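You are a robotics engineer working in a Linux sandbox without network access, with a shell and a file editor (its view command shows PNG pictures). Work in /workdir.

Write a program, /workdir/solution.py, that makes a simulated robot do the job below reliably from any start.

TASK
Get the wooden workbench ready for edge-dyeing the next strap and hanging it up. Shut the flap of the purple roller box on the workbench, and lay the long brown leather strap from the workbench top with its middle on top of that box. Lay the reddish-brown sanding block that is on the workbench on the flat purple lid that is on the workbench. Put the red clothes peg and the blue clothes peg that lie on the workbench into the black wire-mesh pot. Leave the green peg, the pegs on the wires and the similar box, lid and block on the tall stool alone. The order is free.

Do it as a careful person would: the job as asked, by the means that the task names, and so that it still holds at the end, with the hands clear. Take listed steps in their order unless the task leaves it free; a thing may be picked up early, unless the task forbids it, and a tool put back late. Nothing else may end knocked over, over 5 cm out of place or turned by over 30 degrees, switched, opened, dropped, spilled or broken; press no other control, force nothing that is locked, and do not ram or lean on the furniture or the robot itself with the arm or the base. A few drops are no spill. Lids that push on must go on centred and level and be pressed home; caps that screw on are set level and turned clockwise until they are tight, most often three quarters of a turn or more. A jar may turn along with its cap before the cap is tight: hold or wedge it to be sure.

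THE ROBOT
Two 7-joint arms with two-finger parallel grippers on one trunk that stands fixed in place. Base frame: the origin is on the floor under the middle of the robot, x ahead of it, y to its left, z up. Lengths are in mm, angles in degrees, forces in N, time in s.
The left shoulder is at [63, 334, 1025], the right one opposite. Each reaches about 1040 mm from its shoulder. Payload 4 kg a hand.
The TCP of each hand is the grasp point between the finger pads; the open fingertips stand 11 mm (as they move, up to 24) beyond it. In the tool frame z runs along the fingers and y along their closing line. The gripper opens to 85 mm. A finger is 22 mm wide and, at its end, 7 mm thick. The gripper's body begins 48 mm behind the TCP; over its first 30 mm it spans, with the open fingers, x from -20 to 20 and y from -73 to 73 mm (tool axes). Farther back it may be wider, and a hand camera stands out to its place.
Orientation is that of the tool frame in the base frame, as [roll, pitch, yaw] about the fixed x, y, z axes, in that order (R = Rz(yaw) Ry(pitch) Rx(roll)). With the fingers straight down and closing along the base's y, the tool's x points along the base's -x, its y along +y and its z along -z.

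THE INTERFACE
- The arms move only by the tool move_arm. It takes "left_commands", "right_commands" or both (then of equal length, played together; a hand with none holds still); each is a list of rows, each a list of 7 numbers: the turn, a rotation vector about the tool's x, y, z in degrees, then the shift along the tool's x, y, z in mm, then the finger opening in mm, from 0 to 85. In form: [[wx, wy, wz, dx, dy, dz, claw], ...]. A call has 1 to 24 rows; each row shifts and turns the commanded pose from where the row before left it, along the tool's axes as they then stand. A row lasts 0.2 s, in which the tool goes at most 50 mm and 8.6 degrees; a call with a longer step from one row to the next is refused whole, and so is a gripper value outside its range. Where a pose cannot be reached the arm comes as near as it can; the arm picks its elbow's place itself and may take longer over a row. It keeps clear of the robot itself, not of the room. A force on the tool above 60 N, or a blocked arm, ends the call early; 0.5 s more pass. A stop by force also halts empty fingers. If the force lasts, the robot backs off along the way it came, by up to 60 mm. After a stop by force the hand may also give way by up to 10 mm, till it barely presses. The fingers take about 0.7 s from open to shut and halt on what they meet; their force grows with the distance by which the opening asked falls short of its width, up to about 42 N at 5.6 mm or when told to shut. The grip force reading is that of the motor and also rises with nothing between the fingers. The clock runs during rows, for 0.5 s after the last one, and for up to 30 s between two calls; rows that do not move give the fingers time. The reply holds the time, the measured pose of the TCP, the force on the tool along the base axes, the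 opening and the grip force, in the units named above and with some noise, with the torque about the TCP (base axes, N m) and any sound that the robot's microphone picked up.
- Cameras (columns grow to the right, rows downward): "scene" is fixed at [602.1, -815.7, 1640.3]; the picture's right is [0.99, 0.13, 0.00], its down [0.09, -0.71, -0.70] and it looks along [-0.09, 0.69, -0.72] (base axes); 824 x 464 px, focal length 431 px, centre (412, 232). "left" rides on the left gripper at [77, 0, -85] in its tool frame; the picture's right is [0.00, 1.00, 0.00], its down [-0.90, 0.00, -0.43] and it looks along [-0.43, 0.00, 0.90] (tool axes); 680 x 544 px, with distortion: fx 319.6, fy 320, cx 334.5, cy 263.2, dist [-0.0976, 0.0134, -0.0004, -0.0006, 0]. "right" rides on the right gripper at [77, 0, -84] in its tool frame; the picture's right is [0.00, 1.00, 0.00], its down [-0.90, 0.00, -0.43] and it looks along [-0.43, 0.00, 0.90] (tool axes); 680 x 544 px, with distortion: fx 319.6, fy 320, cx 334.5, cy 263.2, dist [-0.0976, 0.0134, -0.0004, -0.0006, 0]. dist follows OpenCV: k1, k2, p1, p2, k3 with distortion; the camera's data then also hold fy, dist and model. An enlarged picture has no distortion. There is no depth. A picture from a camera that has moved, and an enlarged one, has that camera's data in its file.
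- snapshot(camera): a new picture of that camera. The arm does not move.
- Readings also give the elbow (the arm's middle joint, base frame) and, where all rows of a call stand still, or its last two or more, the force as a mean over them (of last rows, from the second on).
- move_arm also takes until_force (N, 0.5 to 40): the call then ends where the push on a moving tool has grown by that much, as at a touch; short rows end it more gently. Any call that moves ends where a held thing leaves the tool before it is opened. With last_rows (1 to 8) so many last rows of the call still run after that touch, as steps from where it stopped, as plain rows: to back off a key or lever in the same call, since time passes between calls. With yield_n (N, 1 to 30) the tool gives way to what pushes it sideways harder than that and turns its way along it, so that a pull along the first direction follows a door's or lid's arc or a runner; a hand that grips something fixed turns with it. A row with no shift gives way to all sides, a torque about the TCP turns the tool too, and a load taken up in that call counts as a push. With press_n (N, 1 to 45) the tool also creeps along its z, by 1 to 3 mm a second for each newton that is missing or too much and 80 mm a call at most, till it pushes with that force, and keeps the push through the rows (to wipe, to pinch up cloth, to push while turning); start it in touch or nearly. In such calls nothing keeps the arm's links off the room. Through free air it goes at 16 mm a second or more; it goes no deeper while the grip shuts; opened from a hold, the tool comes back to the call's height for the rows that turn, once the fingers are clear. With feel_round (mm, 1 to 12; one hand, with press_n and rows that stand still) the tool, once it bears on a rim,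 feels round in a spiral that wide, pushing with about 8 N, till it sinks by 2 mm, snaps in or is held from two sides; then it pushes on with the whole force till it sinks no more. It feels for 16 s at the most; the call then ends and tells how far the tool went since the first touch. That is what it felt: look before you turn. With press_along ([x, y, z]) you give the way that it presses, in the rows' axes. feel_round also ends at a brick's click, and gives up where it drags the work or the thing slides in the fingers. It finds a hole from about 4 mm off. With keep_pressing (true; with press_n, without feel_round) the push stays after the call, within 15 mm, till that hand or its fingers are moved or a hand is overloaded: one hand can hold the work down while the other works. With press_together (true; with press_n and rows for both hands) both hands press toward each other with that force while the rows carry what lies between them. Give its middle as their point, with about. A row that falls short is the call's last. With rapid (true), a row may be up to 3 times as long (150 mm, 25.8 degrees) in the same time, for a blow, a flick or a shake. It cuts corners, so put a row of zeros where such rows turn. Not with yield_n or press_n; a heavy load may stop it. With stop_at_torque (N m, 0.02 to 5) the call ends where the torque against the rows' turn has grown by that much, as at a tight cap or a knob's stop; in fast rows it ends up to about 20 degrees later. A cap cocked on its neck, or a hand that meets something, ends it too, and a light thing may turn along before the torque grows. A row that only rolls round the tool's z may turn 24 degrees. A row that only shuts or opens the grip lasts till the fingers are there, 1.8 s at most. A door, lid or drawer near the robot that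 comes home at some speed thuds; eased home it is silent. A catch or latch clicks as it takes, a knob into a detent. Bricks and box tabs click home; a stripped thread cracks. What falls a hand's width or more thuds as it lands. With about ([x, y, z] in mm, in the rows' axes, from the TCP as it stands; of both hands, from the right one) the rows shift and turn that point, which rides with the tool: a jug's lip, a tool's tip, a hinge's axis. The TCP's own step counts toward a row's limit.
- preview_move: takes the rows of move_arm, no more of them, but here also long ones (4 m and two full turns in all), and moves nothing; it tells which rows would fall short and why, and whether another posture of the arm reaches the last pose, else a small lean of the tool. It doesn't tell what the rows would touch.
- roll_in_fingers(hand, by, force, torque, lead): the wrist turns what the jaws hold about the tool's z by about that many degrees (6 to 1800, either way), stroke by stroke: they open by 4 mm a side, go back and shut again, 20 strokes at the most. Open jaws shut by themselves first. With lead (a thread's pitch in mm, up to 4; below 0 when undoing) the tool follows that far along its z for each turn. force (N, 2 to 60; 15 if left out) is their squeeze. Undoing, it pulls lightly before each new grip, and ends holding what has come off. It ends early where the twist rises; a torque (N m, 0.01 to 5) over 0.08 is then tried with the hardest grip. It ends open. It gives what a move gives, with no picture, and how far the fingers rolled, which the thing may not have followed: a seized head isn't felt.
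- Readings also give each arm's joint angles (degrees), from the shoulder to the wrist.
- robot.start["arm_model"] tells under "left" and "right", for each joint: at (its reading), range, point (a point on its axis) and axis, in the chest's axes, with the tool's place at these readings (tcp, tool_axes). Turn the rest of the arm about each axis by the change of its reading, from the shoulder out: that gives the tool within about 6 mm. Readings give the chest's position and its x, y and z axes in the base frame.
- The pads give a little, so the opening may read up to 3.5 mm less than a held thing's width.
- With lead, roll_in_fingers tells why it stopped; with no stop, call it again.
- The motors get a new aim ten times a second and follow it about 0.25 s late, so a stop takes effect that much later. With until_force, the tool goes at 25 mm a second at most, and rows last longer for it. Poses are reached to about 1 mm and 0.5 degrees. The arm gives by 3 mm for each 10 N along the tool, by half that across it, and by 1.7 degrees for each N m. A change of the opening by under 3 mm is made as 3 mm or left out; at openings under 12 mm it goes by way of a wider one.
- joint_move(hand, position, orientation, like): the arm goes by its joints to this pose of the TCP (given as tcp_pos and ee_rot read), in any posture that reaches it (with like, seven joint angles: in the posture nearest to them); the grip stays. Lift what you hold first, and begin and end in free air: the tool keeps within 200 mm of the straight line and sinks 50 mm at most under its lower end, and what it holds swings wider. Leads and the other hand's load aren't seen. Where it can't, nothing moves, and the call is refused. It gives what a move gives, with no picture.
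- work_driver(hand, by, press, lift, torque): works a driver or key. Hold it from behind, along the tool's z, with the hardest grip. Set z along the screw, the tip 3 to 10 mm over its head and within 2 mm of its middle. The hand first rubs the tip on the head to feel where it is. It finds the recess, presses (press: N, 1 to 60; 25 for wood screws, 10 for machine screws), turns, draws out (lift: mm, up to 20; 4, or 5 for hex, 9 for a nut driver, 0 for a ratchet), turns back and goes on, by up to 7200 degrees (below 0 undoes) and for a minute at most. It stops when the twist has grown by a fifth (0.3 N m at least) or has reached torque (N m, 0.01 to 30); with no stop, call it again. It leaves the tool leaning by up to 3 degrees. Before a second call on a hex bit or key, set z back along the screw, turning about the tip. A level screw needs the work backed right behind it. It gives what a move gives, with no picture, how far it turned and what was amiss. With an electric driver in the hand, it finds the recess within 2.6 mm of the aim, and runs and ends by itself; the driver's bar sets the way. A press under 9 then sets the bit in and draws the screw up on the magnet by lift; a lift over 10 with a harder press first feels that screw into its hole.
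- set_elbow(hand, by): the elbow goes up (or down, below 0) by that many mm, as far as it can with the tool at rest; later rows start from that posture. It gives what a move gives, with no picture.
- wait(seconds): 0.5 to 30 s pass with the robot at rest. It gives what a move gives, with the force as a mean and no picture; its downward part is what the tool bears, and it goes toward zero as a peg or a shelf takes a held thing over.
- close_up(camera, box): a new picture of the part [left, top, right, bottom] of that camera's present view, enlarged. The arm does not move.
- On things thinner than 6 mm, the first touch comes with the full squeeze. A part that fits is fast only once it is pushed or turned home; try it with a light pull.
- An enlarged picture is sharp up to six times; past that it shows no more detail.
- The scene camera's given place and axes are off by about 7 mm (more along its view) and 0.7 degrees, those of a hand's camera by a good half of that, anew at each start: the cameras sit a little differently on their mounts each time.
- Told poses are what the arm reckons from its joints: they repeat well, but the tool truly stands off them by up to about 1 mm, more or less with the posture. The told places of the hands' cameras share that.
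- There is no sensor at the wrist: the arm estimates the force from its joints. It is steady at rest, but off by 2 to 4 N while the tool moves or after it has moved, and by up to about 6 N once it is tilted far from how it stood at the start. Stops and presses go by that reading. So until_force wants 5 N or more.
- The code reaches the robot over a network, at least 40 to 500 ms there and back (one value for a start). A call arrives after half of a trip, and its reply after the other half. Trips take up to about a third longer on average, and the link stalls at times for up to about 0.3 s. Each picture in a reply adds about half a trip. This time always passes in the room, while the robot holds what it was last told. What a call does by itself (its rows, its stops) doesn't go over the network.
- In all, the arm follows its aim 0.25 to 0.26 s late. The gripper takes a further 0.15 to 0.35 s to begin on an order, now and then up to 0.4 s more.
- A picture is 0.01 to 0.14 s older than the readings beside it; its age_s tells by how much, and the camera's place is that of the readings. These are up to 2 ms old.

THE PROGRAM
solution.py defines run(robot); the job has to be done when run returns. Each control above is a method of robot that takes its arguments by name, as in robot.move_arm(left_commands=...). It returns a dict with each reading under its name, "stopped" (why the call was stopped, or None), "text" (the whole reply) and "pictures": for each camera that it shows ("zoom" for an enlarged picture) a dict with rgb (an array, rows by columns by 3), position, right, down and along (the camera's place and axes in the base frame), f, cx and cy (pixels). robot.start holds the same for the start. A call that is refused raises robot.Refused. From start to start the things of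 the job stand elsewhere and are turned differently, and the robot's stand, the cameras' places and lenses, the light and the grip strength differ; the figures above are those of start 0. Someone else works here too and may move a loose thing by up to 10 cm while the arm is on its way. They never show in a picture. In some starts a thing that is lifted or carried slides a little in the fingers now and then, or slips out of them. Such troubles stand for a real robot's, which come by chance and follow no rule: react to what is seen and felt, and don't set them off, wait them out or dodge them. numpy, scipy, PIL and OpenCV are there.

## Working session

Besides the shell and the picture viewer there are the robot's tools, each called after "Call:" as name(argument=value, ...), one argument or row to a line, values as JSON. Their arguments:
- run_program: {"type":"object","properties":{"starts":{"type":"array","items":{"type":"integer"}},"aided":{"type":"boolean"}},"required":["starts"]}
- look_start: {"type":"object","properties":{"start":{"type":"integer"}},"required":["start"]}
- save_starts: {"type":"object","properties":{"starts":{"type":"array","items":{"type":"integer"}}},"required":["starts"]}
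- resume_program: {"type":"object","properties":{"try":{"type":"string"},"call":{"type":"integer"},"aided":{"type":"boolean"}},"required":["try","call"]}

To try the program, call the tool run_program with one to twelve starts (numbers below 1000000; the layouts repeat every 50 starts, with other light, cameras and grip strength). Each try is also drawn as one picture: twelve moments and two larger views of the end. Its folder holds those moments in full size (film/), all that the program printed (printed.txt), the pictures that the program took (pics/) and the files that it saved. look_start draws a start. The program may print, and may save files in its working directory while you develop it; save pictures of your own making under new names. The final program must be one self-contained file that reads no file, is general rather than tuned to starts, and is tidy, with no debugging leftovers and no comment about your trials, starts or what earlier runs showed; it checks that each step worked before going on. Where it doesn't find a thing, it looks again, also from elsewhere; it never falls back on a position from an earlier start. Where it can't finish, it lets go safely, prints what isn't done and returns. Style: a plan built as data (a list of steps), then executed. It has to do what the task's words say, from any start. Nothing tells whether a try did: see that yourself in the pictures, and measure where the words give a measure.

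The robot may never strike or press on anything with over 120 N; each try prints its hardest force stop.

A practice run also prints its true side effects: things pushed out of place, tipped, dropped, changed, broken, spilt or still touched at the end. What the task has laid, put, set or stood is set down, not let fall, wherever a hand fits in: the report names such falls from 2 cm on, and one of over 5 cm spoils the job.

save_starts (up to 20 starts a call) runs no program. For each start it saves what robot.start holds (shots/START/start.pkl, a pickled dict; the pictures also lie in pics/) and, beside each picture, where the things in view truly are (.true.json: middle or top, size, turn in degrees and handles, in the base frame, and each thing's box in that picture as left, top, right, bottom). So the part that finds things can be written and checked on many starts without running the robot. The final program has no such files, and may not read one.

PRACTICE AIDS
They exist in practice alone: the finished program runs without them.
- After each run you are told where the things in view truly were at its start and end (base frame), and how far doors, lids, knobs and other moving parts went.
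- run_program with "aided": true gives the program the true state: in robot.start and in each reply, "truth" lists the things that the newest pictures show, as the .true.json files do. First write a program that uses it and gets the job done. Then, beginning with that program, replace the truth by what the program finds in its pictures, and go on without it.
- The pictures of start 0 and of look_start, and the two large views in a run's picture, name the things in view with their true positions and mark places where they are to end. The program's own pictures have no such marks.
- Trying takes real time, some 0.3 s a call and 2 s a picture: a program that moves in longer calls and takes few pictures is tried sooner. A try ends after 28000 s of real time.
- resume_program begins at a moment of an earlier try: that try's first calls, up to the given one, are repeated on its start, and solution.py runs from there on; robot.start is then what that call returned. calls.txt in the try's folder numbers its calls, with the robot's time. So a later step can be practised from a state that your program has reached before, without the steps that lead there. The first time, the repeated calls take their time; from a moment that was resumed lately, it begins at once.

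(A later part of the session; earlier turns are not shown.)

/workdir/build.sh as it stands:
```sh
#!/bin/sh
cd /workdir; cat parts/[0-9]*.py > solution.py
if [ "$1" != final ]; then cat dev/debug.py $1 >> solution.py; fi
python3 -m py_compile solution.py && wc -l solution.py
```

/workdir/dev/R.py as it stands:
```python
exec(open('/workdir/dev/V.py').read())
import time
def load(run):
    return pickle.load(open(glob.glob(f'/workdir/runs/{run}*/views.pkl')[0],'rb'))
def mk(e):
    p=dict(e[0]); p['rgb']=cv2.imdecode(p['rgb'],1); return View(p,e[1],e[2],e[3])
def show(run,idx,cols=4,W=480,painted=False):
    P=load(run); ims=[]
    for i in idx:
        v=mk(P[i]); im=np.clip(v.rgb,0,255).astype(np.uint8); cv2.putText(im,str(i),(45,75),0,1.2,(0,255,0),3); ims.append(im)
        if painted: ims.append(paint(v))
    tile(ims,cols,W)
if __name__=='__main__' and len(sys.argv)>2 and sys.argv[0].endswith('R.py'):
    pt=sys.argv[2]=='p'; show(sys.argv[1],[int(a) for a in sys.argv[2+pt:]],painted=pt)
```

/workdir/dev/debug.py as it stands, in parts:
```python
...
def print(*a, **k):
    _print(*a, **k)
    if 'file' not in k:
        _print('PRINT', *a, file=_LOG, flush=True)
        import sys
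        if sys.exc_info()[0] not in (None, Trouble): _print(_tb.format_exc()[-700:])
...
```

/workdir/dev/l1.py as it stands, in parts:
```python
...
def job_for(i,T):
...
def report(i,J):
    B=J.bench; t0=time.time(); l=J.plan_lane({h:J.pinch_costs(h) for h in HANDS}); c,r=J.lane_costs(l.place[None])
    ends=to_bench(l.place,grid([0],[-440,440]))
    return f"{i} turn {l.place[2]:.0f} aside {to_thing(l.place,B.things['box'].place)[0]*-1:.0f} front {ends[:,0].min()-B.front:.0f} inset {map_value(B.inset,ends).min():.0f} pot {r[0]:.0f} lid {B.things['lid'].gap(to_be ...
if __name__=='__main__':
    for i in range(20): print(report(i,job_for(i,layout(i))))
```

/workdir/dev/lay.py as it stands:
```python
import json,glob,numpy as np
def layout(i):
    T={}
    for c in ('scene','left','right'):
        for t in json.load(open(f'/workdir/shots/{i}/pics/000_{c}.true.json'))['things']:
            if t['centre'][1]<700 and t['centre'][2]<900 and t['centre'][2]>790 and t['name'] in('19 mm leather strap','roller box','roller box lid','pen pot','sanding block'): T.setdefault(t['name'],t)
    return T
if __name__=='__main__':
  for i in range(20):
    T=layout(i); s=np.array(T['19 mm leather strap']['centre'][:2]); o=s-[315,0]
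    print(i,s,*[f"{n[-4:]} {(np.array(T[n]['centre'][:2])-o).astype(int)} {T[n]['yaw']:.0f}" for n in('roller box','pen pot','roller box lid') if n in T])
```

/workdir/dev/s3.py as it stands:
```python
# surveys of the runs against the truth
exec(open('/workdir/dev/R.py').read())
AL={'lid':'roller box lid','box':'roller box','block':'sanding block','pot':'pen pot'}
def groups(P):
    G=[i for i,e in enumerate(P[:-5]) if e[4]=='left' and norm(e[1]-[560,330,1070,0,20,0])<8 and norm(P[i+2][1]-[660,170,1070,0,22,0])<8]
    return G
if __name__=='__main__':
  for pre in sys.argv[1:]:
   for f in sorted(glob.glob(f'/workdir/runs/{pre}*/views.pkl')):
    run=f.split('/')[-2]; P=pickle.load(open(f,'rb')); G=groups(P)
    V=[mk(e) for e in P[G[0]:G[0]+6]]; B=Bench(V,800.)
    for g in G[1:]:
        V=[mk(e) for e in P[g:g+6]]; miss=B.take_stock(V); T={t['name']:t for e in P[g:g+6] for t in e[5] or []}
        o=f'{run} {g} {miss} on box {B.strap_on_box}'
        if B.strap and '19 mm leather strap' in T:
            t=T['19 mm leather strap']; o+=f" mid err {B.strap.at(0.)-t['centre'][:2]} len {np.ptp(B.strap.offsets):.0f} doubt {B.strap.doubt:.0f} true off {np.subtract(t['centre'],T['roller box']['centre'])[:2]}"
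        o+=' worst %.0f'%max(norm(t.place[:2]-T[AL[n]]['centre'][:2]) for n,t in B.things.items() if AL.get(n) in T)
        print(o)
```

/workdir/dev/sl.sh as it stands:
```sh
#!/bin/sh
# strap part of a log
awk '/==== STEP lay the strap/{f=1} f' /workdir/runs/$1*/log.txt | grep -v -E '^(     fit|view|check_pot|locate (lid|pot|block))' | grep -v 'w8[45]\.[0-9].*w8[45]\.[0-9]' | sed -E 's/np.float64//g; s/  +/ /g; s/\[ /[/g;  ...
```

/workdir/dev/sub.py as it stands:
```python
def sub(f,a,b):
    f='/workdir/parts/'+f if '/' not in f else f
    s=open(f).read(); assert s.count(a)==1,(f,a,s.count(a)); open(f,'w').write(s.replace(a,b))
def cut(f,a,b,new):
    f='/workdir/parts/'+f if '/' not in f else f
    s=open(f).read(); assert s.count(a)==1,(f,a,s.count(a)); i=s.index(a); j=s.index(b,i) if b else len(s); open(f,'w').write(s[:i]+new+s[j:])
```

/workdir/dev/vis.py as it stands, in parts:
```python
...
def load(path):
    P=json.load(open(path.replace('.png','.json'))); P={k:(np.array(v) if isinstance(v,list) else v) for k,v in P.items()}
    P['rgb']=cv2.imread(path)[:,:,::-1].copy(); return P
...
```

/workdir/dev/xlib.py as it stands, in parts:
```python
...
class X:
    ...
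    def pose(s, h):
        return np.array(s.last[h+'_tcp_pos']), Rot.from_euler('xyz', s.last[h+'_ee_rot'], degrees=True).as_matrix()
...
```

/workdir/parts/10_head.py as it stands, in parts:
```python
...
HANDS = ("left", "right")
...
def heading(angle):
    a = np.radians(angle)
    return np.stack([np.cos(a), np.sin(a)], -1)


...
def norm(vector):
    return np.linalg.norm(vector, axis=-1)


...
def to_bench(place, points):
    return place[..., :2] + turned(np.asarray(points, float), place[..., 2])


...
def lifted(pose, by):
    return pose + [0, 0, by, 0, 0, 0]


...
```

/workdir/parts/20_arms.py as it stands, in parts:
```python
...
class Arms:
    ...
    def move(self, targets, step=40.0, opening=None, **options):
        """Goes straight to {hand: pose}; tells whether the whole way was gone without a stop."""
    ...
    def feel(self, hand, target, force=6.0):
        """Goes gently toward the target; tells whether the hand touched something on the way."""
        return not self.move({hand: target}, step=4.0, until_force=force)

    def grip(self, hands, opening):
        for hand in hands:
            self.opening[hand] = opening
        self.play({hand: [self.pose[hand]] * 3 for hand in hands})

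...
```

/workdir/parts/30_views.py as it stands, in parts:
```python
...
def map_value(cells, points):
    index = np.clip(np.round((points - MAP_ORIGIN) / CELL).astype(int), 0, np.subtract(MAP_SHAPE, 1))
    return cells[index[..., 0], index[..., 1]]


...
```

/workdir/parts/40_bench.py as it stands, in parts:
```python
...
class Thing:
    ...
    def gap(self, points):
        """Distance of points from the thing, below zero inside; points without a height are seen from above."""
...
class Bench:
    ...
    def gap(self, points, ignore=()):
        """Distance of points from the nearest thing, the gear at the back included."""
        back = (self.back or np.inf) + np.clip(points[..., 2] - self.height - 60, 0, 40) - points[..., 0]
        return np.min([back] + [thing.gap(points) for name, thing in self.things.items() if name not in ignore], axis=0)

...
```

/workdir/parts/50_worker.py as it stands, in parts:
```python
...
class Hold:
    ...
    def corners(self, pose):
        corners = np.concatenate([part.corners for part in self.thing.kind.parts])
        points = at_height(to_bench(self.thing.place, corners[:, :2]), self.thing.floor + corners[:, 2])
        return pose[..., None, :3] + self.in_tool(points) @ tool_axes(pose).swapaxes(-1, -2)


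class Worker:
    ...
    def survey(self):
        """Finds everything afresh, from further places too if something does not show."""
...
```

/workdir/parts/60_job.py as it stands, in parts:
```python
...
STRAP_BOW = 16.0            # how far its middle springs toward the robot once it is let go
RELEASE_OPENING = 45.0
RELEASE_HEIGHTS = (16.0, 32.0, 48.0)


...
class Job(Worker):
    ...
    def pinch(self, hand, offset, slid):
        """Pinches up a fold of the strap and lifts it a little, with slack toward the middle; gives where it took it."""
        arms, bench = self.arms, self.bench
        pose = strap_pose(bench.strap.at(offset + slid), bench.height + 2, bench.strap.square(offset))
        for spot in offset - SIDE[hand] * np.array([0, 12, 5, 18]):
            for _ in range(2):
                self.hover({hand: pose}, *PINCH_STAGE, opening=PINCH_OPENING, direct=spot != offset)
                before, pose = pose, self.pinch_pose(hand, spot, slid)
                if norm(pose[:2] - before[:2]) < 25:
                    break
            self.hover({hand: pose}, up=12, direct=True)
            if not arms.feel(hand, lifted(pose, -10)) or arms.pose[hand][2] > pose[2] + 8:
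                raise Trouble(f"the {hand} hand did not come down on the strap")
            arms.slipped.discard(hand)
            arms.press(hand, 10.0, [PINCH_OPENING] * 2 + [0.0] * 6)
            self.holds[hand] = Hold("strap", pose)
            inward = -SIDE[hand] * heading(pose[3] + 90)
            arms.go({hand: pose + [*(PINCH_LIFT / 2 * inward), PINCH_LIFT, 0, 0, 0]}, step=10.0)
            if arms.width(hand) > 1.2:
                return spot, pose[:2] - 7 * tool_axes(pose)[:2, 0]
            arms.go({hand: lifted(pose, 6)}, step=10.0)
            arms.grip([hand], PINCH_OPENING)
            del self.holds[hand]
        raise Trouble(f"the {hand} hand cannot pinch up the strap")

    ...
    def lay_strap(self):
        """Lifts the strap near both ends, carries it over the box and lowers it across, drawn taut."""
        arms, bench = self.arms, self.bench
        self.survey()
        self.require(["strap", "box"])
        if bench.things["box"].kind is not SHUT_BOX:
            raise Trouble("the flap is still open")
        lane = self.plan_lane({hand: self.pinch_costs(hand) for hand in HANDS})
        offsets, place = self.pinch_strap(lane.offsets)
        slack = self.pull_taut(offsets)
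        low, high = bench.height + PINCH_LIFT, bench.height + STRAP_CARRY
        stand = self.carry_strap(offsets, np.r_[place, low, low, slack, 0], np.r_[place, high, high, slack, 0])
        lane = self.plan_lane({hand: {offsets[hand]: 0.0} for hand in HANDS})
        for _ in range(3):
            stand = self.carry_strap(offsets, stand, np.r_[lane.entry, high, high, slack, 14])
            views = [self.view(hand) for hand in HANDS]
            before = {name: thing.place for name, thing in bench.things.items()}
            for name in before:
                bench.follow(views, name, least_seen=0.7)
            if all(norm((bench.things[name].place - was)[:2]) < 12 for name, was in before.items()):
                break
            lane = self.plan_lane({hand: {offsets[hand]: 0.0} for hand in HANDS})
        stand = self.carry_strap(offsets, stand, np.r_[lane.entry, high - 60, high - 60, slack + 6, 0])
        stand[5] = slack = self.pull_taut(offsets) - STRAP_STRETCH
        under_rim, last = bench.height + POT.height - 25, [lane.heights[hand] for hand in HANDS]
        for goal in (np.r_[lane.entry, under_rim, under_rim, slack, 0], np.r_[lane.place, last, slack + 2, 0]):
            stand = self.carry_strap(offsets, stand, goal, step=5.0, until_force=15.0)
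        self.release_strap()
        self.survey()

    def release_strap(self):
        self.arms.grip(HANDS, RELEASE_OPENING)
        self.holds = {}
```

View /workdir/pics/a.png

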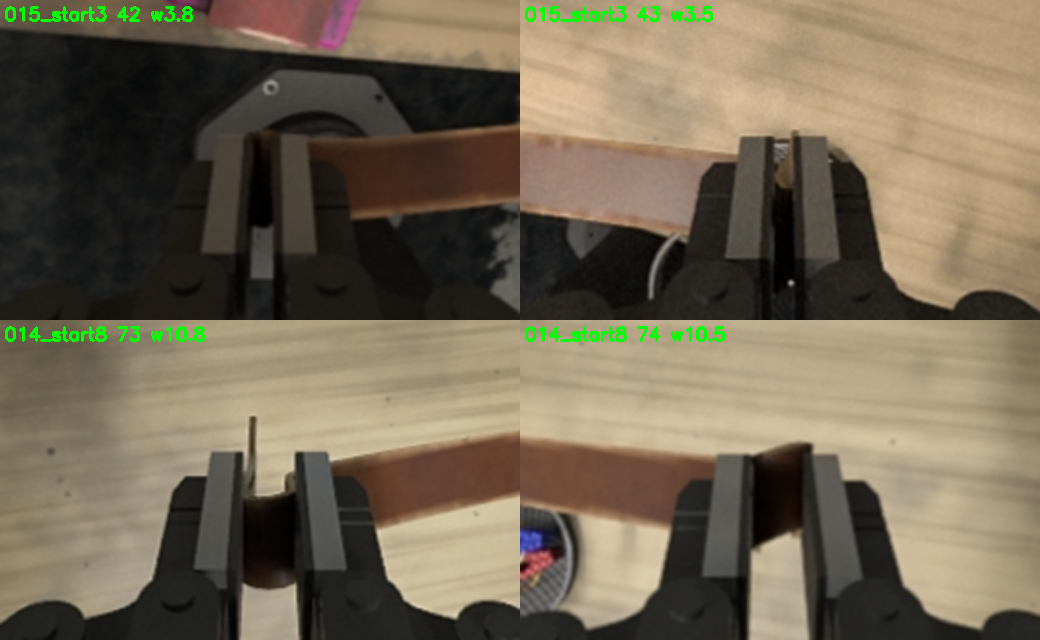

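```bash
cd /workdir; python3 - <<'EOF'
exec(open('/workdir/dev/sub.py').read())
f='60_job.py'
sub(f,'''RELEASE_OPENING = 45.0
RELEASE_HEIGHTS = (16.0, 32.0, 48.0)
''','''RELEASE_OPENING = 80.0      # wide, so that the fold cannot wedge between the pads
RELEASE_HEIGHTS = (16.0, 31.0, 46.0)
''')
sub(f,'''        self.release_strap()
        self.survey()

    def release_strap(self):
        self.arms.grip(HANDS, RELEASE_OPENING)
        self.holds = {}
''','''        arms.grip(HANDS, RELEASE_OPENING)
        self.holds = {}
        self.survey()
''')
sub(f,'if not arms.feel(hand, lifted(pose, -10)) or arms.pose','if not arms.feel(hand, lifted(pose, -14)) or arms.pose')
sub('20_arms.py','''        return not self.move({hand: target}, step=4.0, until_force=force)
''','''        unstopped = self.move({hand: target}, step=4.0, until_force=force)
        return not unstopped or norm((self.pose[hand] - target)[:3]) > 4
''')
EOF
cat > dev/l2.py <<'EOF'
exec(open('/workdir/dev/l1.py').read().split("if __name__=='__main__':\n    for i in range(20)")[0])
rng=np.random.default_rng(0); n=bad=0
for i in range(20):
    T=layout(i); r=report(i,job_for(i,T)); w=r.split()
    if float(w[14])>25 or '[380, -380]' not in r or '46]' in r: print(r)
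    for k in range(8):
        J=job_for(i,T); B=J.bench; name=('box','pot','lid')[k%3]; t=B.things[name]
        for _ in range(200):
            p=t.place+[*(rng.uniform(50,100)*heading(rng.uniform(0,360))),0]; u=Thing(t.kind,p,800.)
            c=to_bench(p,np.concatenate([q.corners[:,:2] for q in t.kind.parts]))
            if map_value(B.inset,c).min()>3 and c[:,0].max()<B.back-80 and min(o.gap(c).min() for m,o in B.things.items() if m not in(name,'block'))>15: break
        B.things[name]=u
        if name=='lid': B.things['block'].place=p
        n+=1
        try: r=report(i,J); w=r.split()
        except Trouble as e: r=str(e); w=None
        if w is None or float(w[6])<20 or '[380, -380]' not in r or abs(float(w[4])-16)>22:
            bad+=1; print('   moved',name,r,'box',B.things['box'].place-[B.front,0,0],'pot',B.things['pot'].place[:2]-[B.front,0])
print(n,bad)
EOF
python3 dev/l2.py
```

```text
2 turn -3 aside 16 front 91 inset -56 pot 24 lid -52 cost 30 [380, -380] [46, 16] 0.5s
   moved pot 3 turn -12 aside 20 front 12 inset 14 pot 25 lid 26 cost 47 [380, -380] [16, 16] 0.3s box [ 84.  17. -79.] pot [ 107. -338.]
5 turn 8 aside 36 front 49 inset 50 pot 13 lid -29 cost 48 [380, -380] [16, 16] 0.1s
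   moved pot 5 turn 10 aside 40 front 30 inset 32 pot 10 lid -22 cost 79 [380, -380] [16, 16] 0.1s box [ 71. -83. 141.] pot [  84. -271.]
9 turn -4 aside 8 front 42 inset 44 pot 9 lid -31 cost 42 [380, -380] [46, 16] 0.2s
11 turn 14 aside 20 front 48 inset 48 pot 54 lid 27 cost 4 [380, -380] [16, 46] 0.4s
   moved pot 12 turn -6 aside -8 front 36 inset 38 pot 2 lid -34 cost 85 [380, -380] [46, 16] 0.1s box [  90. -146.  -30.] pot [ 121. -289.]
   moved pot 12 turn 12 aside 40 front 38 inset 38 pot 7 lid -46 cost 73 [380, -380] [46, 16] 0.1s box [  90. -146.  -30.] pot [ 112. -338.]
   moved pot 14 turn -8 aside 4 front 13 inset 14 pot 20 lid 14 cost 54 [380, -380] [31, 16] 0.3s box [  66. -111.  -45.] pot [  88. -521.]
17 turn 10 aside 28 front 33 inset -10 pot 13 lid -58 cost 51 [380, -380] [16, 16] 0.1s
160 5
```

```bash
cd /workdir; ./build.sh
```

```text
1553 solution.py
```

Call:
run_program(
  starts=[5,12,17,9,2,13],
  aided=true,
)

```text
start 5: the program ran to its end; ended at 322 s after 175 calls; force stops 0; side effects: none; picture: runs/017_start5/film.png
truly, at the start (base frame, mm): sanding block middle [521.0, 353.0, 808.0], turned -96.0 degrees; roller box lid middle [595.0, 154.0, 810.0], turned 164.0 degrees; clothes peg middle [690.0, -179.0, 806.0], turned -43.0 degrees; pen pot middle [532.0, -224.0, 849.0], turned -82.0 degrees; clothes peg middle [690.0, -299.0, 806.0], turned -44.0 degrees; roller box flap middle [587.0, -130.0, 858.0], turned to 115.0 degrees (shut 0.0, open 115.0); 19 mm leather strap middle [786.0, 85.0, 801.0], its own corners [[770.0, -71.0, 801.0], [804.0, -355.0, 801.0], [804.0, 525.0, 801.0], [785.0, 525.0, 801.0]], 100% lying open; roller box middle [542.0, -83.0, 816.0], turned 141.0 degrees;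 dye roller middle [524.0, -69.0, 821.0], turned to -0.0 degrees (shut 0.0, open 360.0); peg jaw middle [695.0, -180.0, 806.0], turned to -0.0 degrees (shut 0.0, open 27.0); peg jaw middle [695.0, -300.0, 806.0], turned to -0.0 degrees (shut 0.0, open 27.0)
truly, at the end (base frame, mm): sanding block middle [595.0, 150.0, 828.0], turned 163.0 degrees; roller box lid middle [595.0, 154.0, 810.0], turned 164.0 degrees; clothes peg middle [532.0, -224.0, 823.0], turned 2.0 degrees; pen pot middle [532.0, -224.0, 849.0], turned -82.0 degrees; clothes peg middle [533.0, -225.0, 810.0], turned 45.0 degrees; roller box flap middle [556.0, -104.0, 831.0], turned to -0.0 degrees (shut 0.0, open 115.0); 19 mm leather strap middle [577.0, -90.0, 812.0], its own corners [[590.0, -237.0, 801.0], [651.0, -515.0, 801.0], [528.0, 330.0, 801.0], [509.0, 328.0, 801.0]], 100% lying open; roller box middle [542.0, -83.0, 816.0], turned 141.0 degrees; peg jaw middle [537.0, -225.0, 823.0], turned to -0.0 degrees (shut 0.0, open 27.0); peg jaw middle [538.0, -226.0, 810.0], turned to -0.0 degrees (shut 0.0, open 27.0)
truly, parts that move: roller box flap turns from 0 (shut) to 115 (open) degrees: 115 at the start, -0 to 115 on the way, -0 at the end; dye roller turns from 0 (shut) to 360 (open) degrees: -0 at the start, -0 to -0 on the way, 0 at the end; peg jaw turns from 0 (shut) to 27 (open) degrees: -0 at the start, -0 to -0 on the way, -0 at the end; peg jaw turns from 0 (shut) to 27 (open) degrees: -0 at the start, -0 to -0 on the way, -0 at the end; desk fan vanes turns from 0 (shut) to 180 (open) degrees: 0 at the start, 0 to 0 on the way, 0 at the end; peg jaw turns from 0 (shut) to 27 (open) degrees: -0 at the start, -0 to -0 on the way, -0 at the end; buckle prong turns from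 0 (shut) to 170 (open) degrees: -0 at the start, -0 to -0 on the way, -0 at the end; desk fan speed dial turns from 0 (shut) to 120 (open) degrees: 0 at the start, 0 to 0 on the way, 0 at the end
all steps are done

start 12: the program ran to its end; ended at 370 s after 169 calls; force stops 0; side effects: none; picture: runs/017_start12/film.png
truly, at the start (base frame, mm): sanding block middle [694.0, 359.0, 808.0], turned 40.0 degrees; roller box lid middle [551.0, 206.0, 810.0], turned -161.0 degrees; clothes peg middle [690.0, -229.0, 806.0], turned -43.0 degrees; pen pot middle [517.0, -334.0, 849.0], turned 114.0 degrees; clothes peg middle [690.0, -349.0, 806.0], turned -44.0 degrees; roller box flap middle [509.0, -108.0, 858.0], turned to 115.0 degrees (shut 0.0, open 115.0); 19 mm leather strap middle [786.0, 35.0, 801.0], its own corners [[770.0, -121.0, 801.0], [804.0, -405.0, 801.0], [804.0, 475.0, 801.0], [785.0, 475.0, 801.0]], 100% lying open; roller box middle [561.0, -146.0, 816.0], turned -30.0 degrees; dye roller middle [581.0, -156.0, 821.0], turned to -0.0 degrees (shut 0.0, open 360.0); peg jaw middle [695.0, -230.0, 806.0], turned to -0.0 degrees (shut 0.0, open 27.0); peg jaw middle [695.0, -350.0, 806.0], turned to -0.0 degrees (shut 0.0, open 27.0)
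truly, at the end (base frame, mm): sanding block middle [562.0, 209.0, 828.0], turned 20.0 degrees; roller box lid middle [551.0, 206.0, 810.0], turned -161.0 degrees; clothes peg middle [517.0, -335.0, 823.0], turned -125.0 degrees; pen pot middle [517.0, -334.0, 849.0], turned 114.0 degrees; clothes peg middle [515.0, -334.0, 810.0], turned -105.0 degrees; roller box flap middle [544.0, -127.0, 831.0], turned to -0.0 degrees (shut 0.0, open 115.0); 19 mm leather strap middle [569.0, -160.0, 815.0], its own corners [[563.0, -308.0, 801.0], [617.0, -589.0, 802.0], [554.0, 267.0, 831.0], [535.0, 265.0, 832.0]], 100% lying open; roller box middle [561.0, -146.0, 816.0], turned -30.0 degrees; peg jaw middle [523.0, -336.0, 823.0], turned to -0.0 degrees (shut 0.0, open 27.0); peg jaw middle [520.0, -335.0, 810.0], turned to -0.0 degrees (shut 0.0, open 27.0)
truly, parts that move: roller box flap turns from 0 (shut) to 115 (open) degrees: 115 at the start, -0 to 115 on the way, -0 at the end; dye roller turns from 0 (shut) to 360 (open) degrees: -0 at the start, -0.2 to 5.8 on the way, 1.5 at the end; peg jaw turns from 0 (shut) to 27 (open) degrees: -0 at the start, -0 to -0 on the way, -0 at the end; peg jaw turns from 0 (shut) to 27 (open) degrees: -0 at the start, -0 to -0 on the way, -0 at the end; peg jaw turns from 0 (shut) to 27 (open) degrees: -0 at the start, -0 to -0 on the way, -0 at the end; peg jaw turns from 0 (shut) to 27 (open) degrees: -0 at the start, -0 to -0 on the way, -0 at the end; desk fan speed dial turns from 0 (shut) to 120 (open) degrees: 0 at the start, 0 to 0 on the way, 0 at the end; peg jaw turns from 0 (shut) to 27 (open) degrees: -0 at the start, -0 to -0 on the way, -0 at the end
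all steps are done

start 17: the program ran to its end; ended at 345 s after 171 calls; force stops 0; side effects: none; picture: runs/017_start17/film.png
truly, at the start (base frame, mm): sanding block middle [676.0, 315.0, 808.0], turned 37.0 degrees; roller box lid middle [648.0, 56.0, 810.0], turned 78.0 degrees; clothes peg middle [790.0, -179.0, 806.0], turned -43.0 degrees; pen pot middle [651.0, -326.0, 849.0], turned 28.0 degrees; clothes peg middle [790.0, -299.0, 806.0], turned -45.0 degrees; roller box flap middle [647.0, -221.0, 858.0], turned to 115.0 degrees (shut 0.0, open 115.0); 19 mm leather strap middle [886.0, 85.0, 801.0], its own corners [[870.0, -71.0, 801.0], [904.0, -355.0, 801.0], [904.0, 525.0, 801.0], [885.0, 525.0, 801.0]], 100% lying open; roller box middle [657.0, -157.0, 816.0], turned 88.0 degrees
truly, at the end (base frame, mm): sanding block middle [652.0, 56.0, 828.0], turned 80.0 degrees; roller box lid middle [648.0, 56.0, 810.0], turned 78.0 degrees; clothes peg middle [675.0, -411.0, 818.0], turned -5.0 degrees; pen pot middle [687.0, -410.0, 849.0], turned 28.0 degrees; clothes peg middle [697.0, -410.0, 810.0], turned -99.0 degrees; roller box flap middle [649.0, -181.0, 831.0], turned to -0.0 degrees (shut 0.0, open 115.0); 19 mm leather strap middle [672.0, -157.0, 809.0], its own corners [[629.0, -302.0, 803.0], [611.0, -587.0, 802.0], [767.0, 267.0, 801.0], [748.0, 270.0, 801.0]], 100% lying open; roller box middle [657.0, -157.0, 816.0], turned 88.0 degrees; peg jaw middle [673.0, -415.0, 822.0], turned to -0.0 degrees (shut 0.0, open 27.0); peg jaw middle [703.0, -412.0, 810.0], turned to -0.0 degrees (shut 0.0, open 27.0)
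truly, parts that move: roller box flap turns from 0 (shut) to 115 (open) degrees: 115 at the start, -0 to 115 on the way, -0 at the end; dye roller turns from 0 (shut) to 360 (open) degrees: -0 at the start, -8.1 to 1.4 on the way, -8.1 at the end; peg jaw turns from 0 (shut) to 27 (open) degrees: -0 at the start, -0 to -0 on the way, -0 at the end; peg jaw turns from 0 (shut) to 27 (open) degrees: -0 at the start, -0 to -0 on the way, -0 at the end; peg jaw turns from 0 (shut) to 27 (open) degrees: -0 at the start, -0 to -0 on the way, -0 at the end; desk fan vanes turns from 0 (shut) to 180 (open) degrees: 0 at the start, 0 to 0 on the way, 0 at the end; peg jaw turns from 0 (shut) to 27 (open) degrees: -0 at the start, -0 to -0 on the way, -0 at the end; peg jaw turns from 0 (shut) to 27 (open) degrees: -0 at the start, -0 to -0 on the way, -0 at the end
all steps are done

start 9: the program ran to its end; ended at 740 s after 449 calls; force stops 0; side effects: none; picture: runs/017_start9/film.png
truly, at the start (base frame, mm): sanding block middle [821.0, 167.0, 808.0], turned 69.0 degrees; roller box lid middle [640.0, 248.0, 810.0], turned 94.0 degrees; clothes peg middle [790.0, -179.0, 806.0], turned -43.0 degrees; pen pot middle [699.0, -178.0, 849.0], turned -90.0 degrees; clothes peg middle [790.0, -299.0, 806.0], turned -45.0 degrees; roller box flap middle [642.0, -122.0, 858.0], turned to 115.0 degrees (shut 0.0, open 115.0); 19 mm leather strap middle [886.0, 85.0, 801.0], its own corners [[870.0, -71.0, 801.0], [904.0, -355.0, 801.0], [904.0, 525.0, 801.0], [885.0, 525.0, 801.0]], 100% lying open; roller box middle [640.0, -57.0, 816.0], turned 98.0 degrees; dye roller middle [636.0, -34.0, 821.0], turned to -0.0 degrees (shut 0.0, open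 360.0)
truly, at the end (base frame, mm): sanding block middle [641.0, 246.0, 828.0], turned 95.0 degrees; roller box lid middle [640.0, 248.0, 810.0], turned 94.0 degrees; clothes peg middle [697.0, -179.0, 823.0], turned 26.0 degrees; pen pot middle [699.0, -178.0, 849.0], turned -90.0 degrees; clothes peg middle [700.0, -177.0, 810.0], turned 32.0 degrees; roller box flap middle [637.0, -83.0, 831.0], turned to -0.0 degrees (shut 0.0, open 115.0); 19 mm leather strap middle [640.0, -74.0, 819.0], its own corners [[614.0, -219.0, 802.0], [630.0, -504.0, 802.0], [673.0, 309.0, 810.0], [655.0, 312.0, 814.0]], 100% lying open; roller box middle [640.0, -58.0, 816.0], turned 99.0 degrees
truly, parts that move: roller box flap turns from 0 (shut) to 115 (open) degrees: 115 at the start, -0 to 115 on the way, -0 at the end; dye roller turns from 0 (shut) to 360 (open) degrees: -0 at the start, -9 to 0.2 on the way, -9 at the end; peg jaw turns from 0 (shut) to 27 (open) degrees: -0 at the start, -0 to -0 on the way, -0 at the end; peg jaw turns from 0 (shut) to 27 (open) degrees: -0 at the start, -0 to -0 on the way, -0 at the end; peg jaw turns from 0 (shut) to 27 (open) degrees: -0 at the start, -0 to -0 on the way, -0 at the end; peg jaw turns from 0 (shut) to 27 (open) degrees: -0 at the start, -0 to -0 on the way, -0 at the end; peg jaw turns from 0 (shut) to 27 (open) degrees: -0 at the start, -0 to -0 on the way, -0 at the end; peg jaw turns from 0 (shut) to 27 (open) degrees: -0 at the start, -0 to -0 on the way, -0 at the end
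lay the strap across the roller box: the strap is not where it was
lay the strap across the roller box: the strap is not where it was
lay the strap across the roller box: the strap is not where it was
lay the strap across the roller box: the strap is not where it was
lay the strap across the roller box: the strap is not where it was
lay the strap across the roller box: the strap is not where it was
lay the strap across the roller box: the strap is not where it was
lay the strap across the roller box: the strap is not where it was
lay the strap across the roller box: the strap is not where it was
lay the strap across the roller box: the strap is not where it was
lay the strap across the roller box: the strap is not where it was
not done: lay the strap across the roller box

start 2: the program ran to its end; ended at 296 s after 162 calls; force stops 0; side effects: none; picture: runs/017_start2/film.png
truly, at the start (base frame, mm): sanding block middle [609.0, 268.0, 808.0], turned 44.0 degrees; roller box lid middle [664.0, 99.0, 810.0], turned -40.0 degrees; clothes peg middle [740.0, -179.0, 806.0], turned -43.0 degrees; pen pot middle [698.0, -431.0, 849.0], turned 53.0 degrees; clothes peg middle [740.0, -299.0, 806.0], turned -44.0 degrees; roller box flap middle [684.0, -194.0, 858.0], turned to 115.0 degrees (shut 0.0, open 115.0); 19 mm leather strap middle [836.0, 85.0, 801.0], its own corners [[820.0, -71.0, 801.0], [854.0, -355.0, 801.0], [854.0, 525.0, 801.0], [835.0, 525.0, 801.0]], 100% lying open; roller box middle [619.0, -189.0, 816.0], turned -178.0 degrees; dye roller middle [596.0, -191.0, 821.0], turned to -0.0 degrees (shut 0.0, open 360.0)
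truly, at the end (base frame, mm): sanding block middle [664.0, 98.0, 828.0], turned -41.0 degrees; roller box lid middle [664.0, 99.0, 810.0], turned -40.0 degrees; clothes peg middle [709.0, -484.0, 817.0], turned -163.0 degrees; pen pot middle [699.0, -487.0, 849.0], turned 53.0 degrees; clothes peg middle [688.0, -491.0, 810.0], turned 68.0 degrees; roller box flap middle [644.0, -195.0, 831.0], turned to -0.0 degrees (shut 0.0, open 115.0); 19 mm leather strap middle [630.0, -176.0, 815.0], its own corners [[607.0, -323.0, 803.0], [633.0, -607.0, 795.0], [675.0, 241.0, 801.0], [656.0, 243.0, 801.0]], 100% lying open; roller box middle [620.0, -189.0, 816.0], turned -178.0 degrees; peg jaw middle [684.0, -495.0, 810.0], turned to -0.0 degrees (shut 0.0, open 27.0); peg jaw middle [710.0, -486.0, 812.0], turned to -0.0 degrees (shut 0.0, open 27.0)
truly, parts that move: roller box flap turns from 0 (shut) to 115 (open) degrees: 115 at the start, -0 to 115 on the way, -0 at the end; dye roller turns from 0 (shut) to 360 (open) degrees: -0 at the start, -0 to 0.3 on the way, 0.3 at the end; peg jaw turns from 0 (shut) to 27 (open) degrees: -0 at the start, -0 to -0 on the way, -0 at the end; peg jaw turns from 0 (shut) to 27 (open) degrees: -0 at the start, -0 to -0 on the way, -0 at the end; desk fan vanes turns from 0 (shut) to 180 (open) degrees: 0 at the start, 0 to 0 on the way, 0 at the end; peg jaw turns from 0 (shut) to 27 (open) degrees: -0 at the start, -0 to -0 on the way, -0 at the end; buckle prong turns from 0 (shut) to 170 (open) degrees: -0 at the start, -0 to -0 on the way, -0 at the end; peg jaw turns from 0 (shut) to 27 (open) degrees: -0 at the start, -0 to -0 on the way, -0 at the end
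all steps are done

start 13: the program ran to its end; ended at 454 s after 271 calls; force stops 0; side effects: none; picture: runs/017_start13/film.png
truly, at the start (base frame, mm): sanding block middle [723.0, 384.0, 808.0], turned -175.0 degrees; roller box lid middle [624.0, 133.0, 810.0], turned 54.0 degrees; clothes peg middle [740.0, -179.0, 806.0], turned -44.0 degrees; pen pot middle [700.0, -424.0, 849.0], turned -8.0 degrees; clothes peg middle [740.0, -299.0, 806.0], turned -44.0 degrees; roller box flap middle [694.0, -243.0, 858.0], turned to 115.0 degrees (shut 0.0, open 115.0); 19 mm leather strap middle [836.0, 85.0, 801.0], its own corners [[820.0, -71.0, 801.0], [854.0, -355.0, 801.0], [854.0, 525.0, 801.0], [835.0, 525.0, 801.0]], 100% lying open; roller box middle [635.0, -215.0, 816.0], turned 161.0 degrees; dye roller middle [613.0, -209.0, 821.0], turned to -0.0 degrees (shut 0.0, open 360.0); peg jaw middle [745.0, -300.0, 806.0], turned to -0.0 degrees (shut 0.0, open 27.0)
truly, at the end (base frame, mm): sanding block middle [629.0, 134.0, 828.0], turned -122.0 degrees; roller box lid middle [625.0, 134.0, 810.0], turned 55.0 degrees; clothes peg middle [713.0, -421.0, 819.0], turned -151.0 degrees; pen pot middle [700.0, -424.0, 849.0], turned -8.0 degrees; clothes peg middle [695.0, -425.0, 810.0], turned -151.0 degrees; roller box flap middle [656.0, -230.0, 831.0], turned to -0.0 degrees (shut 0.0, open 115.0); 19 mm leather strap middle [652.0, -235.0, 805.0], its own corners [[609.0, -381.0, 801.0], [591.0, -646.0, 744.0], [748.0, 188.0, 801.0], [729.0, 191.0, 801.0]], 100% lying open; roller box middle [636.0, -215.0, 816.0], turned 161.0 degrees; peg jaw middle [700.0, -426.0, 810.0], turned to -0.0 degrees (shut 0.0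, open 27.0); peg jaw middle [711.0, -422.0, 814.0], turned to -0.0 degrees (shut 0.0, open 27.0)
truly, parts that move: roller box flap turns from 0 (shut) to 115 (open) degrees: 115 at the start, -0 to 115 on the way, -0 at the end; dye roller turns from 0 (shut) to 360 (open) degrees: -0 at the start, -0.1 to -0 on the way, -0.1 at the end; peg jaw turns from 0 (shut) to 27 (open) degrees: -0 at the start, -0 to -0 on the way, -0 at the end; peg jaw turns from 0 (shut) to 27 (open) degrees: -0 at the start, -0 to -0 on the way, -0 at the end; peg jaw turns from 0 (shut) to 27 (open) degrees: -0 at the start, -0 to -0 on the way, -0 at the end; buckle prong turns from 0 (shut) to 170 (open) degrees: -0 at the start, -0 to -0 on the way, -0 at the end; buckle prong turns from 0 (shut) to 170 (open) degrees: -0 at the start, -0 to -0 on the way, -0 at the end; desk fan speed dial turns from 0 (shut) to 120 (open) degrees: 0 at the start, 0 to 0 on the way, 0 at the end
lay the sanding block on the lid: the lid does not stay in its place
lay the sanding block on the lid: the lid does not stay in its place
all steps are done
```

```bash
cd /workdir; dev/sl.sh 017_start9 190 | grep -E "^(plan_lane|take_stock|pull_taut|PRINT|pinch_pose|bare)" | head -12;  F='s/np.float64//g; s/  +/ /g; s/\[ /[/g; s/\. /  /g; s/([0-9])\.[0-9]+( |\]|\))/\1\2/g; s/ q\[[^]]*\]//g'; awk '/==== STEP lay the sanding/{f=1} /PRINT lay the sanding/{exit} f' runs/017_start13/log.txt | grep -E '^(choose|     fit purple 20|locate lid|view)' | sed -E 's/^(view [0-9]+ [a-z]+).*/\1/' | sed -E "$F" | cut -c1-120 | tail -32; python3 - <<'EOF'
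exec(open('/workdir/dev/s3.py').read().split("if __name__=='__main__':\n  for pre")[0])
print(groups(load('017_start9'))[:5],groups(load('017_start12')),groups(load('017_start13')))
EOF
```

```text
take_stock missing [] potted {'blue peg', 'red peg'} on box False strap [885  82] [898  -356  898  522.] [-440  440.]
plan_lane Lane(entry=array([640  , -54.1, -4]), place=array([651.2, -55  , -4]), offsets={'left': (380), 'right': (-380)}, heights={'left': (846), 'right': (816)})
pinch_pose ('left', (380), 0) [908 462  805 -0 24  0  ] survey [898  462.]
pinch_pose ('right', (-380), 19) [902 -273 805 2 24  0  ] survey [897 -296  ]
pull_taut 1.7
plan_lane Lane(entry=array([640  , -54.1, -4]), place=array([651.2, -55  , -4]), offsets={'left': (380), 'right': (-380)}, heights={'left': (846), 'right': (816)})
pull_taut 1.5
take_stock missing [] potted {'blue peg', 'red peg'} on box False strap [632 -95  ] [625 -504 669 312] [-409 409]
take_stock missing [] potted {'blue peg', 'red peg'} on box False strap [632 -94] [624 -504 669  312] [-410  410.]
plan_lane Lane(entry=array([639.3, -59.2, -4]), place=array([652.7, -60.3, -4]), offsets={'left': (240), 'right': (-360)}, heights={'left': (846), 'right': (816)})
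PRINT lay the strap across the roller box: the strap is not where it was
take_stock missing [] potted {'blue peg', 'red peg'} on box False strap [632  -93] [624 -504 670 314] [-410 410]
choose left [722 383 797 4 0  0  ] cost 0 clear [92]
view 29 left
choose left [719 384 797 5  0  0  ] cost 0 clear [95]
view 30 left
choose left [718 384  797 5  0  0  ] cost 0 clear [96]
choose left [626 136 817 54  0  0  ] cost 0 clear [185]
view 31 left
view 32 left
 fit purple 20 [626 136 54  ] -> [623 130 54  ] q0.90
choose left [625 129 817 54  0  0  ] cost 0 clear [178]
view 33 left
view 34 left
 fit purple 20 [623 130 54  ] -> [621 130 55  ] q0.90
choose left [624 129 817 54 0  0  ] cost 0 clear [178.]
view 35 left
view 36 left
 fit purple 20 [621 130 55  ] -> [622 130 55  ] q0.90
choose left [624 129 817 54 0  0  ] cost 0 clear [177]
view 37 left
view 38 left
 fit purple 20 [622 130 55  ] -> [622 130 54] q0.90
choose left [624 129 817 54  0  0  ] cost 0 clear [178]
view 39 left
view 40 left
 fit purple 20 [622 130 54] -> [622  131 55  ] q0.89
choose left [624 129 817 55  0  0  ] cost 0 clear [177]
[0, 8, 35, 45, 51] [0, 8, 35, 45] [0, 8, 41, 60, 71, 81]
```

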